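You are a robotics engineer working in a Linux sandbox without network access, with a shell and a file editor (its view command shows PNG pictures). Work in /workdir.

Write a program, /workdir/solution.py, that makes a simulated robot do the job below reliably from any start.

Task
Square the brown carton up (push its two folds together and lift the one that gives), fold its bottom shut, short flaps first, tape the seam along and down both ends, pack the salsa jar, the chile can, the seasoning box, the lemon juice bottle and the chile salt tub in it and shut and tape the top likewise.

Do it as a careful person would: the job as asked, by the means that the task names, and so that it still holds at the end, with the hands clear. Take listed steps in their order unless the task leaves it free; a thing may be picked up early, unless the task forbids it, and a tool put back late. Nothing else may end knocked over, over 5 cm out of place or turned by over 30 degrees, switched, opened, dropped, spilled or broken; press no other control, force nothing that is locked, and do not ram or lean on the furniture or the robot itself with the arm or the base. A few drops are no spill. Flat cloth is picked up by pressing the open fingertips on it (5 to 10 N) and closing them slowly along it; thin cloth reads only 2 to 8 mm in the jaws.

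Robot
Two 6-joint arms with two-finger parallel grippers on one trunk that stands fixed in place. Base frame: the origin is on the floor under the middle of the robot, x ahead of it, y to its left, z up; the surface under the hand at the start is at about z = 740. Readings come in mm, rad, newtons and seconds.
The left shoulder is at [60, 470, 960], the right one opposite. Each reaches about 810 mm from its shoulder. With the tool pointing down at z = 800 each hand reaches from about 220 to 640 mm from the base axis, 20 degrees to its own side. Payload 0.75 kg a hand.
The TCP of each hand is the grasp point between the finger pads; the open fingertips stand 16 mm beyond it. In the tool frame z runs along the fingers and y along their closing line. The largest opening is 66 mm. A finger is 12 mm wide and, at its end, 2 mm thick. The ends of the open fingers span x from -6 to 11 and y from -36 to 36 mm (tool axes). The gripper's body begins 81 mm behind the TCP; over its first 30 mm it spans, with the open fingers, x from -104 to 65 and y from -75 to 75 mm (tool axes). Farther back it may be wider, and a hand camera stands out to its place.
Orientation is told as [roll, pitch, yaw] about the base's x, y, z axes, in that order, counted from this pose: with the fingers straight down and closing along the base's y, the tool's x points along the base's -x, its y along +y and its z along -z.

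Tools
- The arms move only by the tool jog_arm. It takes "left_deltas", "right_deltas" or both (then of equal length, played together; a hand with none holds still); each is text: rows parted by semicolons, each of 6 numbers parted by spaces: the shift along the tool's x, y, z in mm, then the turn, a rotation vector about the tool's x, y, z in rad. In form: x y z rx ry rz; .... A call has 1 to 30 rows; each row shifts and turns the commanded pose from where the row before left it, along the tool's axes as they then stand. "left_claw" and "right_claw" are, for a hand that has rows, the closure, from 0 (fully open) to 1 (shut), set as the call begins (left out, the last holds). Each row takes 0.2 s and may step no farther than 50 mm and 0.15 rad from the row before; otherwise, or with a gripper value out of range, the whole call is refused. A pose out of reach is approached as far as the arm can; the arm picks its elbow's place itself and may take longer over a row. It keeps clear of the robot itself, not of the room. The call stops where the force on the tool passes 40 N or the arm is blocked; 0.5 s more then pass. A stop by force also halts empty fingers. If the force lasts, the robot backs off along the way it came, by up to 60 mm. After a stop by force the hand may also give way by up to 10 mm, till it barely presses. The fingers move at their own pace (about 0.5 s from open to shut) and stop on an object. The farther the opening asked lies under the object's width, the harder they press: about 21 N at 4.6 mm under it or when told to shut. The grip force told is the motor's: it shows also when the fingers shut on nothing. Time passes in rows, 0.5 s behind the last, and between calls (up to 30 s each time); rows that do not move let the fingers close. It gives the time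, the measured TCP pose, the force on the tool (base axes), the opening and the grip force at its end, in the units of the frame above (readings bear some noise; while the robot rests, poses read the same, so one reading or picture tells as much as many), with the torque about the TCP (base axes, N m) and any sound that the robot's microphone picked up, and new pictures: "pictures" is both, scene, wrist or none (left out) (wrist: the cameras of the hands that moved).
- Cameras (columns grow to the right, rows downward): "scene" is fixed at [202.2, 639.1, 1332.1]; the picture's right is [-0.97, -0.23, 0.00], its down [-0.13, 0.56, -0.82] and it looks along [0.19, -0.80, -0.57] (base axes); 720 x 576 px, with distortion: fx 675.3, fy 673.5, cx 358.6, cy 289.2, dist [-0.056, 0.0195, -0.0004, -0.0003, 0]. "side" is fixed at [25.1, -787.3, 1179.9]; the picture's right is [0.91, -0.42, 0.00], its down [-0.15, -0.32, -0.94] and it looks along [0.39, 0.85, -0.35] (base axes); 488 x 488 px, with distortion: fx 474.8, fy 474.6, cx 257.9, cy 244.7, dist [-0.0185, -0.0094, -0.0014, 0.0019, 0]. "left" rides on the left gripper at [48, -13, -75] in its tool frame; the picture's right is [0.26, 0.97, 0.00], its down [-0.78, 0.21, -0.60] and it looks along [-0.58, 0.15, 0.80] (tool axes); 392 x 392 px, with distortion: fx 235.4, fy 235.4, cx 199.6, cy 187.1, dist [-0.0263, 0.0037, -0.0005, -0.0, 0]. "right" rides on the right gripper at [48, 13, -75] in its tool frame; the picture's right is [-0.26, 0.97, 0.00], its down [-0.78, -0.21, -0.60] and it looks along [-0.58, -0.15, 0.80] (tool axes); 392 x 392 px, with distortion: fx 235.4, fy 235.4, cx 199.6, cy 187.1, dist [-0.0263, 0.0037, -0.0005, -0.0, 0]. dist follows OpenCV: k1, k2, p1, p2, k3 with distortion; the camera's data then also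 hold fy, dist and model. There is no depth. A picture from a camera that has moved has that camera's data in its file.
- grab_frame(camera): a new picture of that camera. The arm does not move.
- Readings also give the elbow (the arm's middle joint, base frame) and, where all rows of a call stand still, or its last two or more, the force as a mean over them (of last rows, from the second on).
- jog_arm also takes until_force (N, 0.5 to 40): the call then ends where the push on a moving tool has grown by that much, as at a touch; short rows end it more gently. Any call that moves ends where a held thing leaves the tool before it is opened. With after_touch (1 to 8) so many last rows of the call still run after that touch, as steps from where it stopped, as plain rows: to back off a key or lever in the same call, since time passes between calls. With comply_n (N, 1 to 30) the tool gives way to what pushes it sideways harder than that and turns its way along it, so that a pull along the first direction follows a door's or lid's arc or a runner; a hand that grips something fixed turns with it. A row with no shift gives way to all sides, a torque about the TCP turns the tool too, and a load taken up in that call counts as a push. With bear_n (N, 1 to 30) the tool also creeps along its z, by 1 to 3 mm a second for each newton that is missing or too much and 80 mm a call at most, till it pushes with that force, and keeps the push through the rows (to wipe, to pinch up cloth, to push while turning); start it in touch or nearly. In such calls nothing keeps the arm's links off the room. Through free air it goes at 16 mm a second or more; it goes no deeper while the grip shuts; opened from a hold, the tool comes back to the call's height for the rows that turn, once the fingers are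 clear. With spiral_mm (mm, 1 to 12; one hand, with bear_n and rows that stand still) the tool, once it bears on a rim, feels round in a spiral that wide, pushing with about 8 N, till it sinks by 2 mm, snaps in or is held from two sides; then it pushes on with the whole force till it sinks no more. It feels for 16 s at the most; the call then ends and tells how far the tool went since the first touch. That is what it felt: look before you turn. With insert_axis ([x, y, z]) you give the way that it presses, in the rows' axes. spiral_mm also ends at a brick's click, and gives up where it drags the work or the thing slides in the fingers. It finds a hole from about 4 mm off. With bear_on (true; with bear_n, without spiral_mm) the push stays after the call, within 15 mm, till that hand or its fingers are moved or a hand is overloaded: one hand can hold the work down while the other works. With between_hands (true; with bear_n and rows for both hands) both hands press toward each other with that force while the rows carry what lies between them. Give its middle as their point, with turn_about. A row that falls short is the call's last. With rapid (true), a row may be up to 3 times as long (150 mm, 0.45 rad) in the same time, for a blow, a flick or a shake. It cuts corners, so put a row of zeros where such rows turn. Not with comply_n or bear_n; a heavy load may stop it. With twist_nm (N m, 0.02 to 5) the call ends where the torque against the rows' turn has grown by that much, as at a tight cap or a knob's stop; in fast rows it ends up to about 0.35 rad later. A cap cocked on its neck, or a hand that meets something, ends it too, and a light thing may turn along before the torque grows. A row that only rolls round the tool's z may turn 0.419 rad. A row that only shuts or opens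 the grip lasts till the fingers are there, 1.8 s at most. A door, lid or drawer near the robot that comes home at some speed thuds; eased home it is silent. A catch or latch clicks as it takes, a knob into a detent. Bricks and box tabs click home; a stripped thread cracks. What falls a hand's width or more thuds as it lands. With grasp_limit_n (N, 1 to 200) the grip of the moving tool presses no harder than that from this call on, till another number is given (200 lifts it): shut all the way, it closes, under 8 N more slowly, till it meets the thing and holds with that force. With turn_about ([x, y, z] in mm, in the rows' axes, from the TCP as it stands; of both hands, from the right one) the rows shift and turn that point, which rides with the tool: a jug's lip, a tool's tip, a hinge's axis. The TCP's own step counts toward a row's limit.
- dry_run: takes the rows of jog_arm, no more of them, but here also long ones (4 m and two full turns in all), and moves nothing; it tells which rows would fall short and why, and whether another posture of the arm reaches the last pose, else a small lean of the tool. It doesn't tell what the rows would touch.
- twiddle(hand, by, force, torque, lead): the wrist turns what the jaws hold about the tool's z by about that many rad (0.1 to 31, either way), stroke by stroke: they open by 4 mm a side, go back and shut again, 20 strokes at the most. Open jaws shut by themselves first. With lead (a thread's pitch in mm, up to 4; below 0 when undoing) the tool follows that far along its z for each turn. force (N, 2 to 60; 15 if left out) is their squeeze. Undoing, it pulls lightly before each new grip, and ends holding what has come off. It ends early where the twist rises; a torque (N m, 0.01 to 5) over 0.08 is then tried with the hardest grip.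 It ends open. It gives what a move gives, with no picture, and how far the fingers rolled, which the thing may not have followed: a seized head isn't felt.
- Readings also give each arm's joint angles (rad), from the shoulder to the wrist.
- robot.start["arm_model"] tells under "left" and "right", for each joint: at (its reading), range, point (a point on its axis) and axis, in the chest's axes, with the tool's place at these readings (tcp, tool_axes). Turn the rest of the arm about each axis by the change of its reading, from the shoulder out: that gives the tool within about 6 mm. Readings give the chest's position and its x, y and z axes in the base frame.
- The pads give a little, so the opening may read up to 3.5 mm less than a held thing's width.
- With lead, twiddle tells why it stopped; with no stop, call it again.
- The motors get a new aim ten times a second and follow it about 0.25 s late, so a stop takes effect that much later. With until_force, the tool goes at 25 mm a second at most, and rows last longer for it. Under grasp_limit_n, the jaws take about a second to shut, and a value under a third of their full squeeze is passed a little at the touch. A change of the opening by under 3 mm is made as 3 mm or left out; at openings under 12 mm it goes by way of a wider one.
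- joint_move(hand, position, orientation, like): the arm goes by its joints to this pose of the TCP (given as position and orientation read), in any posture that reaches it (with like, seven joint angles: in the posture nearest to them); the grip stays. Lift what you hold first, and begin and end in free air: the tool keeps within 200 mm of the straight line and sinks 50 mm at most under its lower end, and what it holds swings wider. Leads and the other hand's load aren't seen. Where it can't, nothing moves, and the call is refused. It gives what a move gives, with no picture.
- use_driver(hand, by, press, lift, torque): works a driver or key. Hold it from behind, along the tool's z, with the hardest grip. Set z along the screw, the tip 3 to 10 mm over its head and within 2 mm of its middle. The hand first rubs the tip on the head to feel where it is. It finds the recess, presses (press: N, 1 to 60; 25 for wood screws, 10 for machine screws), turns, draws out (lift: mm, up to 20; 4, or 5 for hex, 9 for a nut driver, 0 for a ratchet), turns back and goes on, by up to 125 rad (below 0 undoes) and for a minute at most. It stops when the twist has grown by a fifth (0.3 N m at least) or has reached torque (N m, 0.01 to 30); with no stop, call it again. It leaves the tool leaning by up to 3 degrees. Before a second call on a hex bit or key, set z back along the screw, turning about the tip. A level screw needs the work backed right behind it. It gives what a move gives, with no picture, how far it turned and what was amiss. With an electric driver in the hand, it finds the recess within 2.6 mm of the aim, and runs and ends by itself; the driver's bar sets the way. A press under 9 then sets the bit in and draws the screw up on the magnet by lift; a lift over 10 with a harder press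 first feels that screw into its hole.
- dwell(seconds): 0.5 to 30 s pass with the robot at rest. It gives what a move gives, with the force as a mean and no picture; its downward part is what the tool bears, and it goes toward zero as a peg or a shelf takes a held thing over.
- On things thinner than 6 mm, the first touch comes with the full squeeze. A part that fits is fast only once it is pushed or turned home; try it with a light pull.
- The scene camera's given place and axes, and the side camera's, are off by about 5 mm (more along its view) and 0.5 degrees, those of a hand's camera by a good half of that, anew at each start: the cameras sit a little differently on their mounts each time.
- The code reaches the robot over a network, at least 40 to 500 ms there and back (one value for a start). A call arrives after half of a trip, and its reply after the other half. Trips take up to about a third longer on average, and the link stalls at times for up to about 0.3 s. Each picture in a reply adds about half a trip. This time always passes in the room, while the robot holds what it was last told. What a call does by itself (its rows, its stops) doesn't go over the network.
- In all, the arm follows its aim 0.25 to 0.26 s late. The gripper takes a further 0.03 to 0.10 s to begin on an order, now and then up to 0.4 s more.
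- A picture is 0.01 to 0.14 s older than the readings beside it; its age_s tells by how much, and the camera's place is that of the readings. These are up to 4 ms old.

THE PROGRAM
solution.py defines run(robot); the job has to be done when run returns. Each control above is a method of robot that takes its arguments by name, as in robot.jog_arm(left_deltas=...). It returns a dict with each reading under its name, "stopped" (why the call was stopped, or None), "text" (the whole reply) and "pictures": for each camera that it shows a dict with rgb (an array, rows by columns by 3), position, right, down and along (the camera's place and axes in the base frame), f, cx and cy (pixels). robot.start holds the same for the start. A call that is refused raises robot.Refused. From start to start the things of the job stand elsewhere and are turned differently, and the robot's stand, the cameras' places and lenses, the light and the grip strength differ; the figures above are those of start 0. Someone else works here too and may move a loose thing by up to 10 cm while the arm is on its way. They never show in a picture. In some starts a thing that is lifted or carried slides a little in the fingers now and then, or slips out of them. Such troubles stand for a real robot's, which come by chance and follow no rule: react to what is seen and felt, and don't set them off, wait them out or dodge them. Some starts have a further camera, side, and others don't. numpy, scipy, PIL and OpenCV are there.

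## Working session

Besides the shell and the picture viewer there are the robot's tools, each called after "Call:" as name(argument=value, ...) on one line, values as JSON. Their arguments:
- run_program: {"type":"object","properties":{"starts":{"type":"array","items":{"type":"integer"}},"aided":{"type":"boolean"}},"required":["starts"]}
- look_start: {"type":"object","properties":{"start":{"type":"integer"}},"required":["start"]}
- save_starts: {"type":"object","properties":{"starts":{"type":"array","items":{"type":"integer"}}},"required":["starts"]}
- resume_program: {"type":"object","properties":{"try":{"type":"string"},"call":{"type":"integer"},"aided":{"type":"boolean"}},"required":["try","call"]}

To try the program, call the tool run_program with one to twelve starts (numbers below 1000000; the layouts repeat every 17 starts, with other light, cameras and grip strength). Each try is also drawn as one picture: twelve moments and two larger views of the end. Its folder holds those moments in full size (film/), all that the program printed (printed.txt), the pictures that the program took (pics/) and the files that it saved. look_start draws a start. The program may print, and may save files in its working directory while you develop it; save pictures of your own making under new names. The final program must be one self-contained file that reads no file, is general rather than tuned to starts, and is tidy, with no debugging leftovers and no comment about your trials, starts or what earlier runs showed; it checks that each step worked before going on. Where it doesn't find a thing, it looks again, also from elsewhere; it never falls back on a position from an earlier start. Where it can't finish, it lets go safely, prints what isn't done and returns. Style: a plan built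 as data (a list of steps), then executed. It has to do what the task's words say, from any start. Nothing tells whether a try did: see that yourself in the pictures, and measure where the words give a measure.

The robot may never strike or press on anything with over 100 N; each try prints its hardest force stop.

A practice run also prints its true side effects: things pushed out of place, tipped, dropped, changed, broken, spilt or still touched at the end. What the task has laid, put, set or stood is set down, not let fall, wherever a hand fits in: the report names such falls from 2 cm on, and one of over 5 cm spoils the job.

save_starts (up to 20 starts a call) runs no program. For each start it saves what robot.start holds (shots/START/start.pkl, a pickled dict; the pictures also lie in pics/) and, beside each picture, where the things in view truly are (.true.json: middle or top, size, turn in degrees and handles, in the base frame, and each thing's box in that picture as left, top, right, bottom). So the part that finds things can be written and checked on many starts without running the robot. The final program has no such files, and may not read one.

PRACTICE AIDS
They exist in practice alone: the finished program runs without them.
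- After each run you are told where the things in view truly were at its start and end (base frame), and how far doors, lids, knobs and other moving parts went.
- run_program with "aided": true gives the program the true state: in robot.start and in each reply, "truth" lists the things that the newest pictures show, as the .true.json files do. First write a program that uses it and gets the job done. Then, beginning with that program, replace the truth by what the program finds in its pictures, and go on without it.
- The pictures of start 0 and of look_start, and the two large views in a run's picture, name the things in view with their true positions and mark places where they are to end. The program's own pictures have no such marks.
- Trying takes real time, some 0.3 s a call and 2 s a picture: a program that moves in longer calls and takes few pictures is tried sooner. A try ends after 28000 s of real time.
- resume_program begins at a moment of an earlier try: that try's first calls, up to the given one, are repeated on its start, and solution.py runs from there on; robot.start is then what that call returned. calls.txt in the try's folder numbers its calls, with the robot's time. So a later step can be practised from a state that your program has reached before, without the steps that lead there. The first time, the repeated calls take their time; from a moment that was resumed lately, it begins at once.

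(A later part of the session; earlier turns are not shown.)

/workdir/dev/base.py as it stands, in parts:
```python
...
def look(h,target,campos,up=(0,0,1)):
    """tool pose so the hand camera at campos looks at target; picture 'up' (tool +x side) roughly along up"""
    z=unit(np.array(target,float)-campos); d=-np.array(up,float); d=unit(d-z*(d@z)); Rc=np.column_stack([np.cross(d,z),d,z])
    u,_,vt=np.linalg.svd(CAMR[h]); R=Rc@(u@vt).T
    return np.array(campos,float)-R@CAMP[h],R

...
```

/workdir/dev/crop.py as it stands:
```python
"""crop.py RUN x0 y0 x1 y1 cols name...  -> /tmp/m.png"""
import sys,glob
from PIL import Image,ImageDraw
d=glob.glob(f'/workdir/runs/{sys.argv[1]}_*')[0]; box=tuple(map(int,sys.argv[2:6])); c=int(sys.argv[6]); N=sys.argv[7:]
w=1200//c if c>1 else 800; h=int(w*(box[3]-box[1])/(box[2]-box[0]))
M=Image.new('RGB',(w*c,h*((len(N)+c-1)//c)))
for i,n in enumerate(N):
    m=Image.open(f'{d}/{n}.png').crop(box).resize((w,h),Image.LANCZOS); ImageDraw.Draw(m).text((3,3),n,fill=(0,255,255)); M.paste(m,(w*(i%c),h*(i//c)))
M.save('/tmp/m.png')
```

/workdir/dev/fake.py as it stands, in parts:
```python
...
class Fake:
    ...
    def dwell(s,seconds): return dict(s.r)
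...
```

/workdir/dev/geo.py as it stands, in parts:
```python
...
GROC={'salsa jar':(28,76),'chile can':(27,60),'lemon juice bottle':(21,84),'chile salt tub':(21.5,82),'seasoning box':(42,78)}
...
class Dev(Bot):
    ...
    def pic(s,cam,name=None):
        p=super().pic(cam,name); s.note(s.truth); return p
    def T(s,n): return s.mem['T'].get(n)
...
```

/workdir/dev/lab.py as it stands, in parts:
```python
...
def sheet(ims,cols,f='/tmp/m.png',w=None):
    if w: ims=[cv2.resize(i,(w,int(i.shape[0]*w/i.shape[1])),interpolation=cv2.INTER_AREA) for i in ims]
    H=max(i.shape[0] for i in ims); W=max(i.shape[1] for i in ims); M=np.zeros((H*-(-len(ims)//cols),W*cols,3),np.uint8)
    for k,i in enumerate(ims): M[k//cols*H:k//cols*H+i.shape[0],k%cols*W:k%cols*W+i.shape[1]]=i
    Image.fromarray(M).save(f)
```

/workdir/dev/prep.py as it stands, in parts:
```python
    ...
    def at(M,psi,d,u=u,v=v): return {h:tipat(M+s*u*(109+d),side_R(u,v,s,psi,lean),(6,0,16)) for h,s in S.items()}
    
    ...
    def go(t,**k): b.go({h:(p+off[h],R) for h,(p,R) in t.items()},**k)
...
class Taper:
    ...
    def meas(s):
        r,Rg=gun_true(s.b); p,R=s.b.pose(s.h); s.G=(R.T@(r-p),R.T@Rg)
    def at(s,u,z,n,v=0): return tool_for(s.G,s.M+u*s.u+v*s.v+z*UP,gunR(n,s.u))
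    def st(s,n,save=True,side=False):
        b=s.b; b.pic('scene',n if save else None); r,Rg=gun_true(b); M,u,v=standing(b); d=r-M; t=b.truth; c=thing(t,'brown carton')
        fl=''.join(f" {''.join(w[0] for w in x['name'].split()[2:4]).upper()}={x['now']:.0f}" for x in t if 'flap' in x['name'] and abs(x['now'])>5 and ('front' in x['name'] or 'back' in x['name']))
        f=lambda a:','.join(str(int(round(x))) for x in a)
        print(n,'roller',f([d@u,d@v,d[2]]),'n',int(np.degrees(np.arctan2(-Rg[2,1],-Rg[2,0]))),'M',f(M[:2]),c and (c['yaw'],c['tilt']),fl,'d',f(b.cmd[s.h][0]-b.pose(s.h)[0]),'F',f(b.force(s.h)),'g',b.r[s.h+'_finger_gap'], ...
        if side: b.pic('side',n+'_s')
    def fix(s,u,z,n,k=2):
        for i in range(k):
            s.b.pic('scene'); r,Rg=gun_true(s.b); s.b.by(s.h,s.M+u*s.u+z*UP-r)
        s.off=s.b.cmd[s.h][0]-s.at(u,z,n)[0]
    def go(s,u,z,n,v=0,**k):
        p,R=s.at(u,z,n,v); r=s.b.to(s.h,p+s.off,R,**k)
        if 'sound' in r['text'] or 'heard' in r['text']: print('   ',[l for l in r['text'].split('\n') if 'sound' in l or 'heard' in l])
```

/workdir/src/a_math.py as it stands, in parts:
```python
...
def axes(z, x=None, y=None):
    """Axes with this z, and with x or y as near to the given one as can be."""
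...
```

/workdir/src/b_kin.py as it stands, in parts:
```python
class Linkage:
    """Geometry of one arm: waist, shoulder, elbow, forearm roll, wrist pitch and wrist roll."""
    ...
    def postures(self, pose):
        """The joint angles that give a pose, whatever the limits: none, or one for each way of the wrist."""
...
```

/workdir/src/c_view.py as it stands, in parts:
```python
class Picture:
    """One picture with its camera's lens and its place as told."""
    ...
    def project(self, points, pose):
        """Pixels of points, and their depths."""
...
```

```bash
cd /workdir; cat dev/exp_longs.py runs/060_start7/solution.py dev/exp_gunpick.py runs/055_start7/solution.py; python3 dev/layouts.py 2>/dev/null | head -40
```

```text
import sys; sys.path.insert(0,'/workdir/dev')
from prep import *
def run(robot):
    b=Dev(robot)
    st=lambda n,s=False: brief(b,n,s)
    st('s'); M,u,v=standing(b); L=55
    def at(h,phi,back=0,r=54):
        s=S[h]; rho=UP*np.cos(rad(phi))-s*v*np.sin(rad(phi))
        R=frame(-s*u*np.sin(rad(L))-rho*np.cos(rad(L)),x=-rho)
        return tipat(M+s*v*71+918*UP+r*rho+s*74*u-back*R[:,2],R)
    b.go({h:(b.cmd[h][0]+60*UP+S[h]*60*u,None) for h in S},{h:0 for h in S})
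    for h in S: b.enter(h,[at(h,0,90),at(h,0),at(h,35),at(h,55),at(h,55,70)])
    b.go({h:at(h,0) for h in S},step=15)
    b.go({h:at(h,0) for h in S},{h:1 for h in S}); b.go({h:at(h,0) for h in S})
    for phi in(20,40,54): b.go({h:at(h,phi) for h in S},step=8,turn=0.08)
    st('f',True)
    def press(h,phi,r=46):
        s=S[h]; rho=UP*np.cos(rad(phi))-s*v*np.sin(rad(phi)); n=UP*np.sin(rad(phi))+s*v*np.cos(rad(phi))
        return tipat(M+s*v*71+918*UP+r*rho+7*n+s*35*u,frame(-s*u*np.sin(rad(35))-UP*np.cos(rad(35)),x=-v))
    for h in S:
        b.go({h:at(h,35)},step=8); b.jog({h:[at(h,35)]*2},{h:0.6}); b.to(h,*at(h,30,80),step=12); st('r'+h); M,u,v=standing(b)
        p,R=press(h,-5,55); b.fly({h:(p+60*UP,R)},{h:1}); b.to(h,p,step=15)
        for phi in(25,45,65,85,108): b.to(h,*press(h,phi),step=6); st(f'{h}{phi}',phi in(45,108))
    b.go({h:(b.cmd[h][0]+90*UP+S[h]*20*v,None) for h in S},step=10); st('up',True)
    b.by('right',(0,-150,40))
    RH=frame(u*np.sin(rad(35))-UP*np.cos(rad(35)),x=u); M,u,v=standing(b)
    H=M-75*u
    b.fly({'left':tipat(H+1000*UP,RH)},{'left':0}); b.to('left',*tipat(H+945*UP,RH),step=10); st('h0',True)
    b.to('left',*tipat(H+902*UP,RH),step=6); st('h2',True)
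import sys; sys.path.insert(0,'/workdir/dev')
from prep import *
def run(robot):
    b=Dev(robot)
    st=lambda n,s=False: brief(b,n,s)
    st('s'); M,u,v=standing(b)
    def press(h,phi,r=50):
        s=S[h]; rho=UP*np.cos(rad(phi))-s*v*np.sin(rad(phi)); n=UP*np.sin(rad(phi))+s*v*np.cos(rad(phi))
        return tipat(M+s*v*71+918*UP+r*rho+7*n+s*25*u,frame(-s*u*np.sin(rad(35))-UP*np.cos(rad(35)),x=-v))
    h='right'
    p,R=press(h,0,55); b.fly({h:(p+60*UP,R)},{h:1}); b.to(h,p,step=15); b.settle(h,p,R,n=3); off=b.cmd[h][0]-p; off[:2]=0
    for phi in(30,50,70,90,112):
        p,R=press(h,phi); b.to(h,p+off*(1-phi/120)-v*phi/10*(phi<100),R,step=6); st(f'{h}{phi}',phi in(50,112))
    b.go({h:(b.cmd[h][0]+90*UP+S[h]*20*v,None) for h in S},step=10); st('up',True)
    b.by('right',(0,-150,40))
    RH=frame(u*np.sin(rad(35))-UP*np.cos(rad(35)),x=u); M,u,v=standing(b)
    H=M-70*u
    b.fly({'left':tipat(H+1000*UP,RH)},{'left':0}); b.to('left',*tipat(H+945*UP,RH),step=10); st('h0',True)
    b.to('left',*tipat(H+900*UP,RH),step=6); st('h2',True)
import sys; sys.path.insert(0,'/workdir/dev')
from prep import *
def gst(b,n,save=True):
    b.pic('scene',n if save else None); g=thing(b.truth,'red tape gun')
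    if not g: print(n,'no gun'); return
    G=gun_in_tool(b); print(n,g['centre'],'tilt',g['tilt'],'roller in tool',G[0].round(0),'gun x in tool',G[1][:,0],'y',G[1][:,1],b.pose('right')[0].round(0),b.force('right').round(1),b.r['right_finger_gap'],b.r['right_gripper_force'])
    return G
def run(robot):
    b=Dev(robot); h='right'; b.mem['skip']=list(GROC)+['red tape gun']
    g=b.T('red tape gun'); x=hdir(g['yaw']); H=np.array(g['handles'][0])
    R=frame(-UP,x=-x)
    b.enter(h,[(H+250*UP,R),(H,R),(H+330*UP+150*x,R),(np.array([310,-170,1130.]),rv([0.55,0,0])@R)],0); b.to(h,H+40*UP); b.settle(h,H+40*UP,R,n=2); b.by(h,(0,0,-44),step=12); b.claw(h,1); b.claw(h,1); gst(b,'grip')
    N=H+246*x
    for a in(15,30,45,60,75):
        b.to(h,N-246*x*np.cos(rad(a))+246*UP*np.sin(rad(a))-0.5*a*x,step=15); gst(b,f'a{a}',a>50)
    b.by(h,(-40,0,70),step=15); gst(b,'up')
    for f in(14,9):
        b.claw(h,1,grasp_limit_n=f); b.claw(h,1); gst(b,f'l{f}')
    b.claw(h,1,grasp_limit_n=200); b.claw(h,1); gst(b,'t'); b.pic('right','hand'); b.pic('side','side')
import sys; sys.path.insert(0,'/workdir/dev')
from prep import *
def run(robot):
    b=Dev(robot)
    st=lambda n,s=False: status(b,n,s)
    st('s')
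    b.by('right',(0,-60,80))
    h='left'; c=np.array([90,60,0.]); d=unit((c-SH[h])*[1,1,0]); R=frame(d*np.sin(rad(20))-UP*np.cos(rad(20)),x=-d)
    g=np.r_[c[:2],875]; b.fly({h:(g+120*UP,R)},{h:0}); b.to(h,g+45*UP); b.by(h,(0,0,-45),step=15); b.claw(h,1); b.show()
    assert b.r['left_finger_gap']>40
    b.by(h,(0,0,140)); b.by(h,(-140,190,0)); b.by(h,(0,0,-146),step=12); b.claw(h,0); b.by(h,(0,0,140)); b.fly({h:((300,300,1040),DOWN)})
    stand_up(b,'right',np.array([300,0,863.]),hdir(-90),st,roll=-1,p0=25)
    b.claw('right',0.5); st('open',True); b.by('right',(0,-30,90)); st('up',True)
```

```bash
cd /workdir; cat runs/063_start7/solution.py; cat runs/063_start7/printed.txt | cut -c1-150; cat > solution.py <<'E'
import sys; sys.path.insert(0,'/workdir/dev')
from prep import *
def run(robot):
    b=Dev(robot); h='right'; b.mem['skip']=list(GROC)+['red tape gun']; b.mem['lax']=1; T=Taper(b); N=-50
    b.to(h,*T.at(110,975,-25),step=15,turn=0.06); b.to(h,*T.at(40,965,N),step=15,turn=0.06); b.pic('scene'); T.meas(); print(T.G)
    b.to(h,*T.at(20,950,N),step=10); T.fix(20,945,N); T.st('a')
    T.go(20,922,N,step=4); T.st('down')
    for u in(60,100,118,128): T.go(u,922,N,step=5); T.st(f'u{u}')
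    for u,z in((124,908),(112,900),(108,885),(108,868)): T.go(u,z,N,step=4); T.st(f'z{z}')
    for n in(-40,-32,-24): T.go(108,868,n,step=4,turn=0.03); T.st(f'n{n}')
    for u,z in((140,875),(180,890),(230,910)): T.go(u,z,-30,step=6); T.st(f'o{u}')
    b.by('left',(0,0,60),step=8); T.st('free'); b.by(h,(0,-60,150))
    R=look('left',T.M+900*UP,T.M+[0,130,1150])
    b.r=robot.dwell(seconds=20); T.st('later',side=True)
E
cd /tmp; timeout 60 python3 /workdir/dev/fake.py 062 640 2>&1 | grep -i "IK\|Error\|COLL" | head
```

```text
import sys; sys.path.insert(0,'/workdir/dev')
from prep import *
def run(robot):
    b=Dev(robot); h='right'; T=Taper(b); n=-30
    b.by(h,(0,0,120)); b.to(h,*T.at(60,985,n),step=25,turn=0.06); b.to(h,*T.at(10,955,n),step=10); T.fix(10,955,n); T.st('a',side=True)
    for z in(935,922,910): T.go(10,z,n,step=4); T.st(f'z{z}',z<915)
    for u in(35,60,90): T.go(u,910,n,step=5); T.st(f'u{u}',side=u>50)
    print(b.r['text'])
no saved state
a roller 8,-1,952 n -28 M 318,-11 (-84.0, 90)  FB=88 BB=90 d 5,2,-4 F -8,-8,-14 g 21.7 [] 645.8
    ['heard: rip']
z935 roller 6,2,931 n -28 M 318,-11 (-84.0, 90)  FB=90 BB=90 d 1,-2,-3 F 10,10,8 g 21.7 [] 649.0
z922 roller -2,2,931 n -30 M 318,-11 (-84.0, 90)  FB=90 BB=90 d 2,-1,-13 F 7,7,12 g 21.7 [] 651.3
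    ['heard: rip']
z910 roller -15,5,931 n -33 M 318,-11 (-84.0, 90)  FB=90 BB=90 d 3,-1,-17 F 5,5,13 g 22.0 [] 653.3
u35 roller -4,3,930 n -36 M 318,-11 (-84.0, 90)  FB=90 BB=90 d 5,-5,-12 F 6,9,8 g 22.5 [] 656.3
    ['heard: rip']
u60 roller 21,3,930 n -36 M 318,-11 (-84.0, 90)  FB=90 BB=90 d 3,-5,-12 F 8,8,7 g 22.5 [] 659.1
    ['heard: rip']
u90 roller 51,3,930 n -36 M 318,-11 (-84.0, 90)  FB=90 BB=90 d 2,-4,-11 F 7,8,7 g 22.5 [] 662.6
time_s: 662.6
left_position: [312.9, 62.3, 929.6]
left_orientation: [-0.036, 0.644, 1.63]
left_wrist_force: [-1.3, 3.1, 13.7]
left_ft_torque: [-0.03, -0.32, 0.03]
left_finger_gap: 65.7
left_gripper_force: 0.1
left_joint angles: [0.88, 0.195, 0.0, 1.915, 0.653, 0.565, 2.046]
left_elbow: [134.0, 380.0, 1242.8]
right_position: [314.2, -174.9, 1160.0]
right_orientation: [0.614, -0.063, 0.07]
right_wrist_force: [7.0, 7.9, 6.6]
right_ft_torque: [0.62, -0.23, -0.18]
right_finger_gap: 22.5
right_gripper_force: 32.2
right_joint angles: [0.618, -0.147, 0.0, 1.524, 0.494, 1.389, 0.531]
right_elbow: [71.9, -461.0, 1265.0]
right joints allow a turn about the tool's z of: [2.443, -3.491]
chest position: [-0.1, 0.2, 959.8]
chest axes: [[1.0, 0.0, 0.0002], [0.0, 1.0, -0.0001], [-0.0002, 0.0001, 1.0]]
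heard: rip
  IK right 282 [1.33 0.84 0.03 0.05 0.33 1.61]
  IK right 279 [1.35 0.87 0.03 0.05 0.3  1.6 ]
  IK right 263 [1.33 0.7  0.33 0.12 0.17 1.54]
  IK right 233 [1.31 0.67 0.33 0.15 0.2  1.52]
  IK right 204 [1.3  0.66 0.33 0.17 0.21 1.5 ]
  IK right 193 [1.3  0.8  0.03 0.11 0.37 1.57]
  IK right 188 [1.3  0.81 0.03 0.11 0.36 1.57]
  IK right 188 [1.3  0.83 0.03 0.1  0.35 1.58]
  IK right 187 [1.31 0.85 0.03 0.1  0.33 1.58]
  IK right 182 [1.31 0.72 0.33 0.18 0.16 1.49]
```

```bash
cd /tmp; sed -n 325,330p /workdir/runs/064_start7/calls.txt; tail -6 /workdir/runs/062_start7/calls.txt;  timeout 60 python3 /workdir/dev/fake.py 063 643 2>&1 | cut -c1-150 | grep -i "IK\|Error\|COLL" | head -5; python3 - <<'E'
import sys; sys.path.insert(0,'/workdir/dev')
exec(open('/workdir/dev/lab.py').read())
import pickle
st=pickle.load(open('/workdir/shots/7/start.pkl','rb')); K=Linkage('right',st)
for u,z in((20,922),(128,922),(108,868),(230,910)):
    for lean in(35,45,58):
        R=axes(mix(-UP,[0,1,0],lean),x=-AHEAD); r=np.array([318,-11-u,z]); print(u,z,lean,[np.degrees(q).round() for q in K.postures((r-R@[8,-59,249],R))][:1])
E
```

```text
325 633.5 s grab_frame
326 634.4 s grab_frame
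327 635.0 s grab_frame
328 635.7 s grab_frame
329 637.3 s jog_arm
330 640.4 s jog_arm
322 630.1 s grab_frame
323 631.8 s jog_arm
324 633.1 s jog_arm
325 633.5 s grab_frame
326 634.4 s grab_frame
327 635.0 s grab_frame
  IK right 37 [-0.56  0.05  1.17  1.09  2.2  -0.04]
20 922 35 [array([41., -0., 78., 26., 79., 41.])]
20 922 45 [array([32., -9., 96., 40., 71., 26.])]
20 922 58 [array([ 19., -14., 115.,  60.,  69.,   1.])]
128 922 35 [array([ 25., -12.,  90.,  32.,  86.,  27.])]
128 922 45 [array([ 12., -16., 103.,  44.,  84.,  11.])]
128 922 58 [array([ -4., -17., 117.,  58.,  88., -11.])]
108 868 35 [array([ 28., -11., 100.,  32.,  75.,  24.])]
108 868 45 [array([ 16., -15., 112.,  45.,  74.,   6.])]
108 868 58 [array([  0., -14., 125.,  60.,  79., -18.])]
230 910 35 [array([  4., -17.,  98.,  35.,  95.,   9.])]
230 910 45 [array([-10., -17., 106.,  45.,  98.,  -6.])]
230 910 58 [array([-24., -11., 114.,  52., 103., -25.])]
```

```bash
cd /workdir; sed -i "s/; b.by(h,(0,-60,150))//; /R=look/d; s/((140,875),(180,890),(230,910))/((140,875),(175,890),(205,910))/" solution.py; cd /tmp; timeout 60 python3 /workdir/dev/fake.py 063 643 2>&1 | cut -c1-150 | grep -i "IK\|Error\|COLL" | head -5
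```

```text
(no output)
```

Call:
resume_program(try="064_start7", call=325, aided=true)

```text
start 7: the program ran to its end; ended at 717 s after 45 calls; force stops 0; side effects: kit gun is still touched; kit salsa is still touched; kit chiles is still touched; kit mix is still touched; kit juice is still touched; kit salt is still touched; picture: runs/069_start7/film.png
truly, at the start (base frame, mm): brown carton middle [315.0, 75.0, 742.0], turned -90.0 degrees; salsa jar middle [417.0, 287.0, 778.0], turned 28.0 degrees; brown carton inside top [268.0, 75.0, 813.0], turned -90.0 degrees; chile can middle [499.0, 32.0, 770.0], turned 83.0 degrees; seasoning box middle [526.0, 219.0, 779.0], turned 67.0 degrees; lemon juice bottle middle [474.0, -83.0, 782.0], turned -48.0 degrees; chile salt tub middle [490.0, -160.0, 781.0], turned -90.0 degrees; brown carton back wall middle [315.0, -65.0, 751.0], turned to 178.0 degrees (shut 90.0, open 0.0); brown carton back top flap middle [404.0, -65.0, 751.0], turned to 0.0 degrees (shut 90.0, open 0.0); brown carton back bottom flap middle [226.0, -65.0, 751.0], turned to 0.0 degrees (shut 90.0, open 0.0); red tape gun middle [356.0, -283.0, 769.0], turned 5.0 degrees; brown carton front top flap middle [404.0, 75.0, 742.0], turned to 0.0 degrees (shut 90.0, open 0.0); brown carton left wall middle [315.0, 110.0, 748.0], turned to 2.0 degrees (shut 90.0, open 0.0); brown carton left top flap middle [400.0, 110.0, 748.0], turned to 0.0 degrees (shut 90.0, open 0.0); brown carton front bottom flap middle [226.0, 75.0, 742.0], turned to 0.0 degrees (shut 90.0, open 0.0); brown carton left bottom flap middle [230.0, 110.0, 748.0], turned to 0.0 degrees (shut 90.0, open 0.0)
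truly, at the end (base frame, mm): brown carton middle [241.0, 7.0, 864.0], turned -102.0 degrees; salsa jar middle [61.0, 243.0, 871.0], turned -35.0 degrees; brown carton inside top [311.0, -8.0, 911.0], turned -102.0 degrees; chile can middle [-42.0, 252.0, 863.0], turned 39.0 degrees; seasoning box middle [22.0, 145.0, 872.0], turned 85.0 degrees; lemon juice bottle middle [75.0, -116.0, 875.0], turned -1.0 degrees; chile salt tub middle [67.0, -231.0, 874.0], turned -34.0 degrees; brown carton left bottom flap middle [324.0, 60.0, 912.0], turned to 92.6 degrees (shut 90.0, open 0.0); brown carton front bottom flap middle [269.0, 1.0, 938.0], turned to 53.3 degrees (shut 90.0, open 0.0); brown carton back bottom flap middle [364.0, -24.0, 949.0], turned to 27.7 degrees (shut 90.0, open 0.0); brown carton left wall middle [332.0, 94.0, 864.0], turned to 87.9 degrees (shut 90.0, open 0.0); red tape gun middle [253.0, -248.0, 1048.0], turned 76.0 degrees; brown carton back wall middle [380.0, -27.0, 864.0], turned to 92.1 degrees (shut 90.0, open 0.0); brown carton right bottom flap middle [297.0, -80.0, 909.0], turned to 96.0 degrees (shut 90.0, open 0.0); brown carton left top flap middle [332.0, 94.0, 779.0], turned to 0.0 degrees (shut 90.0, open 0.0); brown carton right wall middle [289.0, -115.0, 864.0], turned to 87.9 degrees (shut 90.0, open 0.0)
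truly, parts that move: brown carton back wall turns from 90 (shut) to 0 (open) degrees: 178 at the start, 45 to 178 on the way, 92.1 at the end; brown carton back top flap turns from 90 (shut) to 0 (open) degrees: 0 at the start, -4 to 3.4 on the way, 1.5 at the end; brown carton back bottom flap turns from 90 (shut) to 0 (open) degrees: 0 at the start, -12.5 to 53 on the way, 27.7 at the end; brown carton front top flap turns from 90 (shut) to 0 (open) degrees: 0 at the start, -10.8 to 5.3 on the way, -1.5 at the end; brown carton left wall turns from 90 (shut) to 0 (open) degrees: 2 at the start, 2 to 135 on the way, 87.9 at the end; brown carton left top flap turns from 90 (shut) to 0 (open) degrees: 0 at the start, 0 to 0.5 on the way, 0 at the end; brown carton front bottom flap turns from 90 (shut) to 0 (open) degrees: 0 at the start, -3.7 to 90.5 on the way, 53.3 at the end; brown carton left bottom flap turns from 90 (shut) to 0 (open) degrees: 0 at the start, -1.2 to 161 on the way, 92.6 at the end
no saved state
(array([-16.67, -66.4 , 250.5 ]), array([[-0.03, -0.01, -1.  ],
       [-0.09,  1.  , -0.  ],
       [ 1.  ,  0.09, -0.03]]))
a roller 19,-4,943 n -50 M 308,-14 (-103.0, 90)  FB=90 BB=28 d 5,2,-3 F -3,-1,-2 g 21.7 [] 644.8
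down roller 13,-5,931 n -51 M 308,-14 (-103.0, 90)  FB=90 BB=28 d 4,1,-9 F 1,1,4 g 21.7 [] 647.6
u60 roller 49,-4,930 n -51 M 308,-14 (-103.0, 90)  FB=90 BB=28 d 1,-2,-6 F 6,5,2 g 21.7 [] 651.1
u100 roller 89,-7,930 n -52 M 308,-14 (-103.0, 90)  FB=90 BB=28 d 1,0,-5 F 6,4,3 g 21.7 [] 654.4
u118 roller 110,-8,927 n -51 M 308,-14 (-103.0, 90)  FB=90 BB=28 d 1,1,-2 F 6,3,1 g 21.7 [] 656.9
u128 roller 123,-10,923 n -51 M 308,-14 (-103.0, 90)  FB=90 BB=28 d 0,2,-1 F 7,3,-1 g 21.7 [] 659.0
z908 roller 120,-8,910 n -50 M 308,-14 (-103.0, 90)  FB=90 BB=28 d 1,3,-2 F 4,-2,1 g 21.7 [] 661.4
z900 roller 120,-7,892 n -47 M 308,-14 (-103.0, 90)  FB=90 BB=28 d 1,4,-2 F -1,-3,0 g 22.4 [] 663.8
z885 roller 120,-9,873 n -45 M 308,-14 (-103.0, 90)  FB=90 BB=28 d 1,4,-3 F -1,-2,1 g 22.5 [] 666.4
z868 roller 121,-10,854 n -44 M 308,-14 (-103.0, 90)  FB=90 BB=28 d 0,3,-1 F -2,-6,2 g 22.7 [] 669.0
n-40 roller 129,-2,852 n -34 M 308,-14 (-103.0, 90)  FB=90 BB=28 d 3,4,0 F -6,-8,-7 g 22.8 [] 673.0
n-32 roller 139,6,855 n -25 M 310,-13 (-102.0, 90)  FB=90 BB=28 d 3,7,-1 F -8,-12,-4 g 22.8 [] 676.6
n-24 roller 148,11,861 n -17 M 313,-12 (-102.0, 90)  FB=90 BB=28 d 3,8,-4 F -8,-13,-2 g 23.0 [] 680.4
o140 roller 167,1,863 n -23 M 313,-12 (-102.0, 90)  FB=90 BB=28 d 1,0,-2 F 6,8,1 g 22.7 [] 684.1
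o175 roller 201,-4,877 n -23 M 313,-12 (-102.0, 90)  FB=90 BB=28 d 2,0,-1 F 5,6,2 g 22.7 [] 687.2
o205 roller 233,-11,894 n -23 M 313,-12 (-102.0, 90)  FB=90 BB=28 d 3,1,3 F 1,3,-10 g 22.7 [] 690.3
free roller 234,-5,895 n -23 M 310,-10 (-102.0, 90)  FB=53 BB=28 d 3,1,2 F 2,1,-8 g 22.7 [] 693.6
later roller 234,-5,898 n -23 M 310,-10 (-102.0, 90)  FB=53 BB=28 d 4,1,-2 F 2,2,-5 g 22.7 [] 715.4
```

```bash
cd /workdir; python3 dev/crop.py 069 150 100 600 450 3 a u100 z885 n-24 o175 later
```

```text
(no output)
```

View /tmp/m.png

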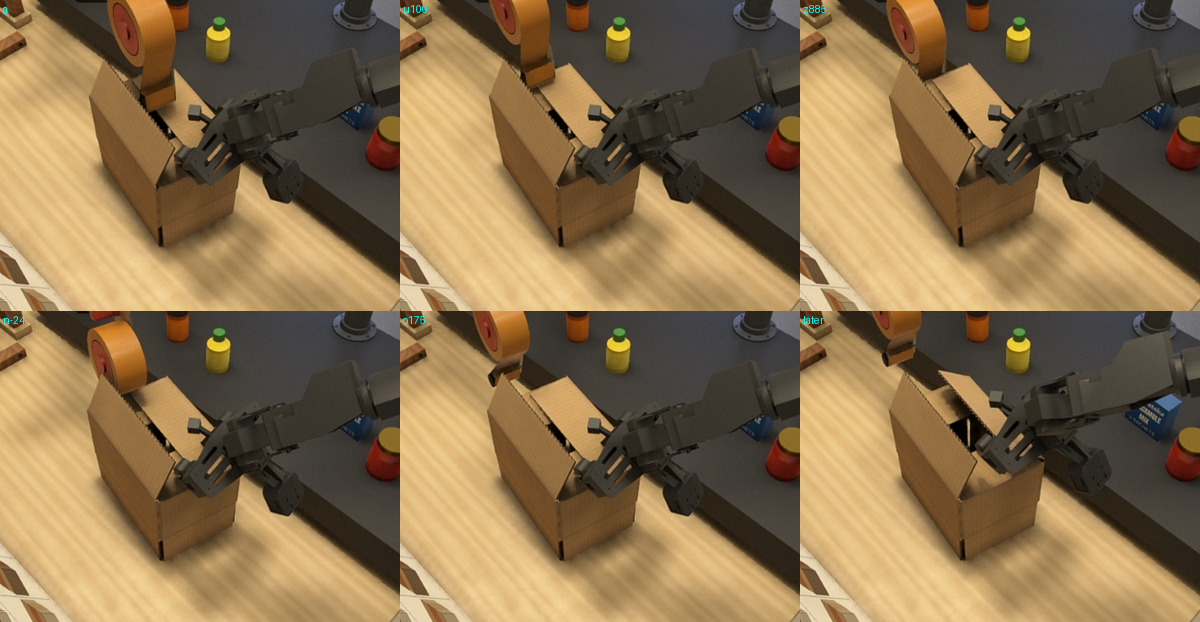

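Call:
resume_program(try="064_start7", call=327, aided=true)

```text
start 7: the program ran to its end; ended at 719 s after 45 calls; force stops 0; side effects: kit gun is still touched; kit salsa is still touched; kit chiles is still touched; kit mix is still touched; kit juice is still touched; kit salt is still touched; picture: runs/070_start7/film.png
truly, at the start (base frame, mm): brown carton middle [315.0, 75.0, 742.0], turned -90.0 degrees; salsa jar middle [417.0, 287.0, 778.0], turned 28.0 degrees; brown carton inside top [268.0, 75.0, 813.0], turned -90.0 degrees; chile can middle [499.0, 32.0, 770.0], turned 83.0 degrees; seasoning box middle [526.0, 219.0, 779.0], turned 67.0 degrees; lemon juice bottle middle [474.0, -83.0, 782.0], turned -48.0 degrees; chile salt tub middle [490.0, -160.0, 781.0], turned -90.0 degrees; brown carton back wall middle [315.0, -65.0, 751.0], turned to 178.0 degrees (shut 90.0, open 0.0); brown carton back top flap middle [404.0, -65.0, 751.0], turned to 0.0 degrees (shut 90.0, open 0.0); brown carton back bottom flap middle [226.0, -65.0, 751.0], turned to 0.0 degrees (shut 90.0, open 0.0); red tape gun middle [356.0, -283.0, 769.0], turned 5.0 degrees; brown carton front top flap middle [404.0, 75.0, 742.0], turned to 0.0 degrees (shut 90.0, open 0.0); brown carton left wall middle [315.0, 110.0, 748.0], turned to 2.0 degrees (shut 90.0, open 0.0); brown carton left top flap middle [400.0, 110.0, 748.0], turned to 0.0 degrees (shut 90.0, open 0.0); brown carton front bottom flap middle [226.0, 75.0, 742.0], turned to 0.0 degrees (shut 90.0, open 0.0); brown carton left bottom flap middle [230.0, 110.0, 748.0], turned to 0.0 degrees (shut 90.0, open 0.0)
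truly, at the end (base frame, mm): brown carton middle [240.0, 6.0, 864.0], turned -102.0 degrees; salsa jar middle [61.0, 243.0, 871.0], turned -35.0 degrees; brown carton inside top [310.0, -9.0, 911.0], turned -102.0 degrees; chile can middle [-42.0, 252.0, 863.0], turned 39.0 degrees; seasoning box middle [22.0, 145.0, 872.0], turned 85.0 degrees; lemon juice bottle middle [75.0, -116.0, 875.0], turned -1.0 degrees; chile salt tub middle [67.0, -231.0, 874.0], turned -34.0 degrees; brown carton left bottom flap middle [324.0, 59.0, 912.0], turned to 92.6 degrees (shut 90.0, open 0.0); brown carton front bottom flap middle [268.0, 0.0, 938.0], turned to 53.3 degrees (shut 90.0, open 0.0); brown carton back bottom flap middle [363.0, -25.0, 949.0], turned to 27.7 degrees (shut 90.0, open 0.0); brown carton left wall middle [332.0, 93.0, 864.0], turned to 87.7 degrees (shut 90.0, open 0.0); red tape gun middle [255.0, -248.0, 1049.0], turned 75.0 degrees; brown carton back wall middle [380.0, -29.0, 864.0], turned to 92.3 degrees (shut 90.0, open 0.0); brown carton right bottom flap middle [296.0, -81.0, 909.0], turned to 96.0 degrees (shut 90.0, open 0.0); brown carton left top flap middle [332.0, 93.0, 779.0], turned to 0.0 degrees (shut 90.0, open 0.0); brown carton right wall middle [288.0, -116.0, 864.0], turned to 87.7 degrees (shut 90.0, open 0.0)
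truly, parts that move: brown carton back wall turns from 90 (shut) to 0 (open) degrees: 178 at the start, 45 to 178 on the way, 92.3 at the end; brown carton back top flap turns from 90 (shut) to 0 (open) degrees: 0 at the start, -4 to 3.4 on the way, 1.5 at the end; brown carton back bottom flap turns from 90 (shut) to 0 (open) degrees: 0 at the start, -12.5 to 53 on the way, 27.7 at the end; brown carton front top flap turns from 90 (shut) to 0 (open) degrees: 0 at the start, -10.8 to 5.3 on the way, 1.3 at the end; brown carton left wall turns from 90 (shut) to 0 (open) degrees: 2 at the start, 2 to 135 on the way, 87.7 at the end; brown carton left top flap turns from 90 (shut) to 0 (open) degrees: 0 at the start, 0 to 0.5 on the way, 0 at the end; brown carton front bottom flap turns from 90 (shut) to 0 (open) degrees: 0 at the start, -3.7 to 90.5 on the way, 53.3 at the end; brown carton left bottom flap turns from 90 (shut) to 0 (open) degrees: 0 at the start, -1.2 to 161 on the way, 92.6 at the end
no saved state
(array([-16.46, -64.14, 252.14]), array([[-0.03, -0.01, -1.  ],
       [-0.08,  1.  , -0.  ],
       [ 1.  ,  0.08, -0.03]]))
a roller 18,-1,945 n -49 M 308,-14 (-103.0, 90)  FB=90 BB=28 d 4,0,-5 F 0,1,2 g 21.7 [] 646.1
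down roller 13,-3,931 n -50 M 308,-14 (-103.0, 90)  FB=90 BB=28 d 3,0,-9 F 3,2,4 g 21.7 [] 648.9
u60 roller 48,-1,931 n -51 M 308,-14 (-103.0, 90)  FB=90 BB=28 d 1,-1,-7 F 7,5,4 g 21.7 [] 652.4
u100 roller 89,-4,931 n -52 M 308,-14 (-103.0, 90)  FB=90 BB=28 d 1,0,-6 F 6,4,3 g 21.7 [] 655.7
u118 roller 112,-6,924 n -50 M 308,-14 (-103.0, 90)  FB=90 BB=28 d 1,2,-2 F 6,4,2 g 21.7 [] 658.1
u128 roller 125,-6,922 n -50 M 308,-14 (-103.0, 90)  FB=90 BB=28 d 1,3,-1 F 5,3,-1 g 21.7 [] 660.4
z908 roller 123,-6,909 n -49 M 308,-14 (-103.0, 90)  FB=90 BB=28 d 1,4,-3 F 2,-1,0 g 21.7 [] 662.9
z900 roller 119,-4,894 n -47 M 308,-14 (-103.0, 90)  FB=90 BB=28 d 1,5,-3 F -1,-3,1 g 22.3 [] 665.4
z885 roller 120,-6,874 n -45 M 308,-14 (-103.0, 90)  FB=90 BB=28 d 1,5,-2 F -1,-4,1 g 22.4 [] 668.0
z868 roller 120,-10,855 n -44 M 308,-14 (-103.0, 90)  FB=90 BB=28 d 2,3,-2 F -1,-3,2 g 22.7 [] 670.7
n-40 roller 128,2,852 n -34 M 308,-14 (-103.0, 90)  FB=90 BB=28 d 2,4,1 F -6,-6,-10 g 22.7 [] 674.8
n-32 roller 142,7,854 n -24 M 309,-14 (-103.0, 90)  FB=90 BB=28 d 4,7,-1 F -8,-12,-4 g 22.8 [] 678.7
n-24 roller 146,11,862 n -17 M 312,-12 (-102.0, 90)  FB=90 BB=28 d 4,8,-4 F -7,-13,-2 g 23.0 [] 682.4
o140 roller 169,3,863 n -22 M 312,-12 (-102.0, 90)  FB=90 BB=28 d 3,0,-2 F 6,7,2 g 22.7 [] 686.2
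o175 roller 200,1,878 n -23 M 312,-12 (-102.0, 90)  FB=90 BB=28 d 1,0,-1 F 7,6,1 g 22.7 [] 689.3
o205 roller 234,-5,895 n -22 M 312,-12 (-102.0, 90)  FB=90 BB=28 d 3,1,2 F 1,2,-10 g 22.7 [] 692.5
free roller 234,-3,896 n -23 M 310,-12 (-102.0, 90)  FB=53 BB=28 d 3,1,1 F 1,3,-9 g 22.7 [] 695.7
later roller 233,-3,899 n -23 M 310,-12 (-102.0, 90)  FB=53 BB=28 d 3,2,-2 F 2,2,-5 g 22.7 [] 717.4
```

```bash
cd /workdir; for d in 068_start7 068_start3 069_start7 070_start7 065_start7 064_start7; do echo $d; stat -c '%y %n' runs/$d/solution.py $(ls -tr runs/$d/*.pkl | sed -n '1p;$p') runs/$d/printed.txt runs/$d/.link 2>/dev/null| cut -c12-19,36-; done; nproc
```

```text
068_start7
22:27:39 runs/068_start7/solution.py
22:31:50 runs/068_start7/hist.pkl
22:31:51 runs/068_start7/D.pkl
22:31:50 runs/068_start7/printed.txt
068_start3
22:27:42 runs/068_start3/solution.py
22:31:09 runs/068_start3/hist.pkl
22:31:10 runs/068_start3/D.pkl
22:31:09 runs/068_start3/printed.txt
069_start7
22:38:31 runs/069_start7/solution.py
23:01:36 runs/069_start7/a.pkl
23:05:05 runs/069_start7/later_s.pkl
23:05:03 runs/069_start7/printed.txt
070_start7
23:07:02 runs/070_start7/solution.py
23:28:17 runs/070_start7/a.pkl
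23:31:40 runs/070_start7/later_s.pkl
23:31:38 runs/070_start7/printed.txt
065_start7
14:07:23 runs/065_start7/solution.py
14:07:50 runs/065_start7/a.pkl
14:09:11 runs/065_start7/o3.pkl
14:09:11 runs/065_start7/printed.txt
064_start7
13:47:34 runs/064_start7/solution.py
13:48:56 runs/064_start7/u80.pkl
13:50:22 runs/064_start7/replies.pkl
13:50:22 runs/064_start7/printed.txt
2
```

```bash
cd /workdir
cat runs/039_start7/solution.py | head -30; cat > /tmp/col.py <<'E'
exec(open('/workdir/dev/lab.py').read())
G={'salsa jar':(28,76),'chile can':(27,60),'lemon juice bottle':(21,84),'chile salt tub':(21.5,82),'seasoning box':(30,78),'red tape gun':(100,58)}
ims=[]
for n in G:
  row=[]
  for s in range(17):
    st=pickle.load(open(f'/workdir/shots/{s}/start.pkl','rb'))
    for cam in('scene','side'):
        if cam not in st['pictures']: continue
        T={t['name']:t for t in json.load(open(f'/workdir/shots/{s}/pics/000_{cam}.true.json'))['things']}
        if n not in T: continue
        P=Picture(cam,st['pictures'][cam]); px,d=P.project(np.array(T[n]['centre'],float),P.told); r=int(P.focal[0]/d*(60 if 'gun' not in n else 170))
        if (px<r).any() or (px>P.size-r).any() or r<28: continue
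        x,y=px.astype(int); row.append(cv2.resize(P.rgb[y-r:y+r,x-r:x+r],(150,150),interpolation=cv2.INTER_CUBIC))
  ims+=(row+row)[:10]
sheet(ims,10)
for s in range(17):
    T={}
    for f in glob.glob(f'/workdir/shots/{s}/pics/*.true.json'): T.update({t['name']:t for t in json.load(open(f))['things']})
    print(s,*[f"{n.split()[-1]}({int(T[n]['centre'][0])},{int(T[n]['centre'][1])}"+(f",{int(T[n]['yaw'])})" if n.split()[-1] in('carton','box') else ')') for n in ['brown carton',*G,'carton leaflet'] if n in T])
E
timeout 100 python3 /tmp/col.py
```

```text
import sys; sys.path.insert(0,'/workdir/dev')
from prep import *
def run(robot):
    b=Dev(robot)
    st=lambda n,s=False: status(b,n,s)
    st('s'); C,u,v=carton(b)
    oR=(0,-34,16)
    def RR(lean): return frame(-u*np.sin(rad(lean))-UP*np.cos(rad(lean)),x=-v)
    CR=C+105*u+35*v
    def tip(): p,R=b.pose('right'); d=p+R@oR-CR; print('   tip',np.array([d@u,d@v,d[2]]).round(1))
    b.to('right',*tipat(CR+155*u+30*UP,RR(25),oR))
    b.to('right',*tipat(CR+155*u-3*UP,RR(25),oR),step=10); tip()
    b.to('right',*tipat(CR+132*u+1*UP,RR(25),oR),step=4); st('a1'); tip()
    def arc(a,r=130): return tipat(CR+4*UP+r*(u*np.cos(rad(a))+UP*np.sin(rad(a))),RR(25),oR)
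    for k,a in enumerate([8,15,24,34,44]):
        b.to('right',*arc(a),step=5); st(f'b{k}',True); tip()
    for k,a in enumerate([30,12]):
        b.to('right',*arc(a,142),step=8); st(f'c{k}',True); tip()
    b.by('left',25*v+40*UP); st('d',True)
0 carton(344,-85,-122) jar(342,190) can(251,164) bottle(493,44) tub(582,-267) box(386,105,142) gun(356,-383)
1 carton(409,-49,-110) jar(309,146) can(450,123) bottle(585,187) tub(597,-172) box(581,-74,74)
2 carton(353,27,-124) jar(289,231) can(496,304) bottle(545,-6) tub(498,-131) box(411,231,68)
3 carton(404,55,-89) jar(427,267) can(629,299) bottle(598,68) tub(601,-116) box(587,184,-15) gun(406,-283)
4 carton(324,-75,-84) jar(461,183) can(288,139) bottle(496,-118) tub(516,-221) box(501,21,-35)
5 carton(305,-73,-90) jar(340,204) can(457,158) bottle(493,-131) tub(487,-211) box(502,-45,95) gun(356,-383)
6 carton(315,25,-90) jar(312,266) can(320,184) bottle(441,161) tub(530,-193) box(506,81,-143)
7 carton(315,75,-90) jar(417,287) can(499,32) bottle(474,-83) tub(490,-160) box(526,219,67) gun(356,-283)
8 carton(331,-124,-75) jar(337,125) can(503,139) bottle(550,-254) tub(576,-130) box(467,63,13)
9 carton(385,50,-95) jar(518,269) can(366,253) bottle(564,2) tub(543,-97) box(575,174,48)
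10 carton(283,-6,-103) jar(244,268) can(374,220) bottle(463,-61) tub(539,11) box(500,177,56) gun(356,-333)
11 carton(299,23,-104) jar(526,-11) can(291,221) bottle(457,-91) tub(512,-211) box(494,166,58)
12 carton(277,48,-80) jar(212,237) can(450,189) bottle(499,-65) tub(524,-219) box(498,93,-68)
13 carton(293,91,-96) jar(285,310) can(414,347) bottle(494,31) tub(511,-116) box(489,265,150)
14 carton(353,-3,-94) jar(268,252) can(548,206) bottle(546,-39) tub(576,-147) box(560,72,2)
15 carton(323,37,-81) jar(410,206) can(498,251) bottle(528,-172) tub(565,-30) box(531,76,-138)
16 carton(348,-35,-109) jar(342,240) can(301,152) bottle(534,-74) tub(495,-201) box(465,170,12)
```

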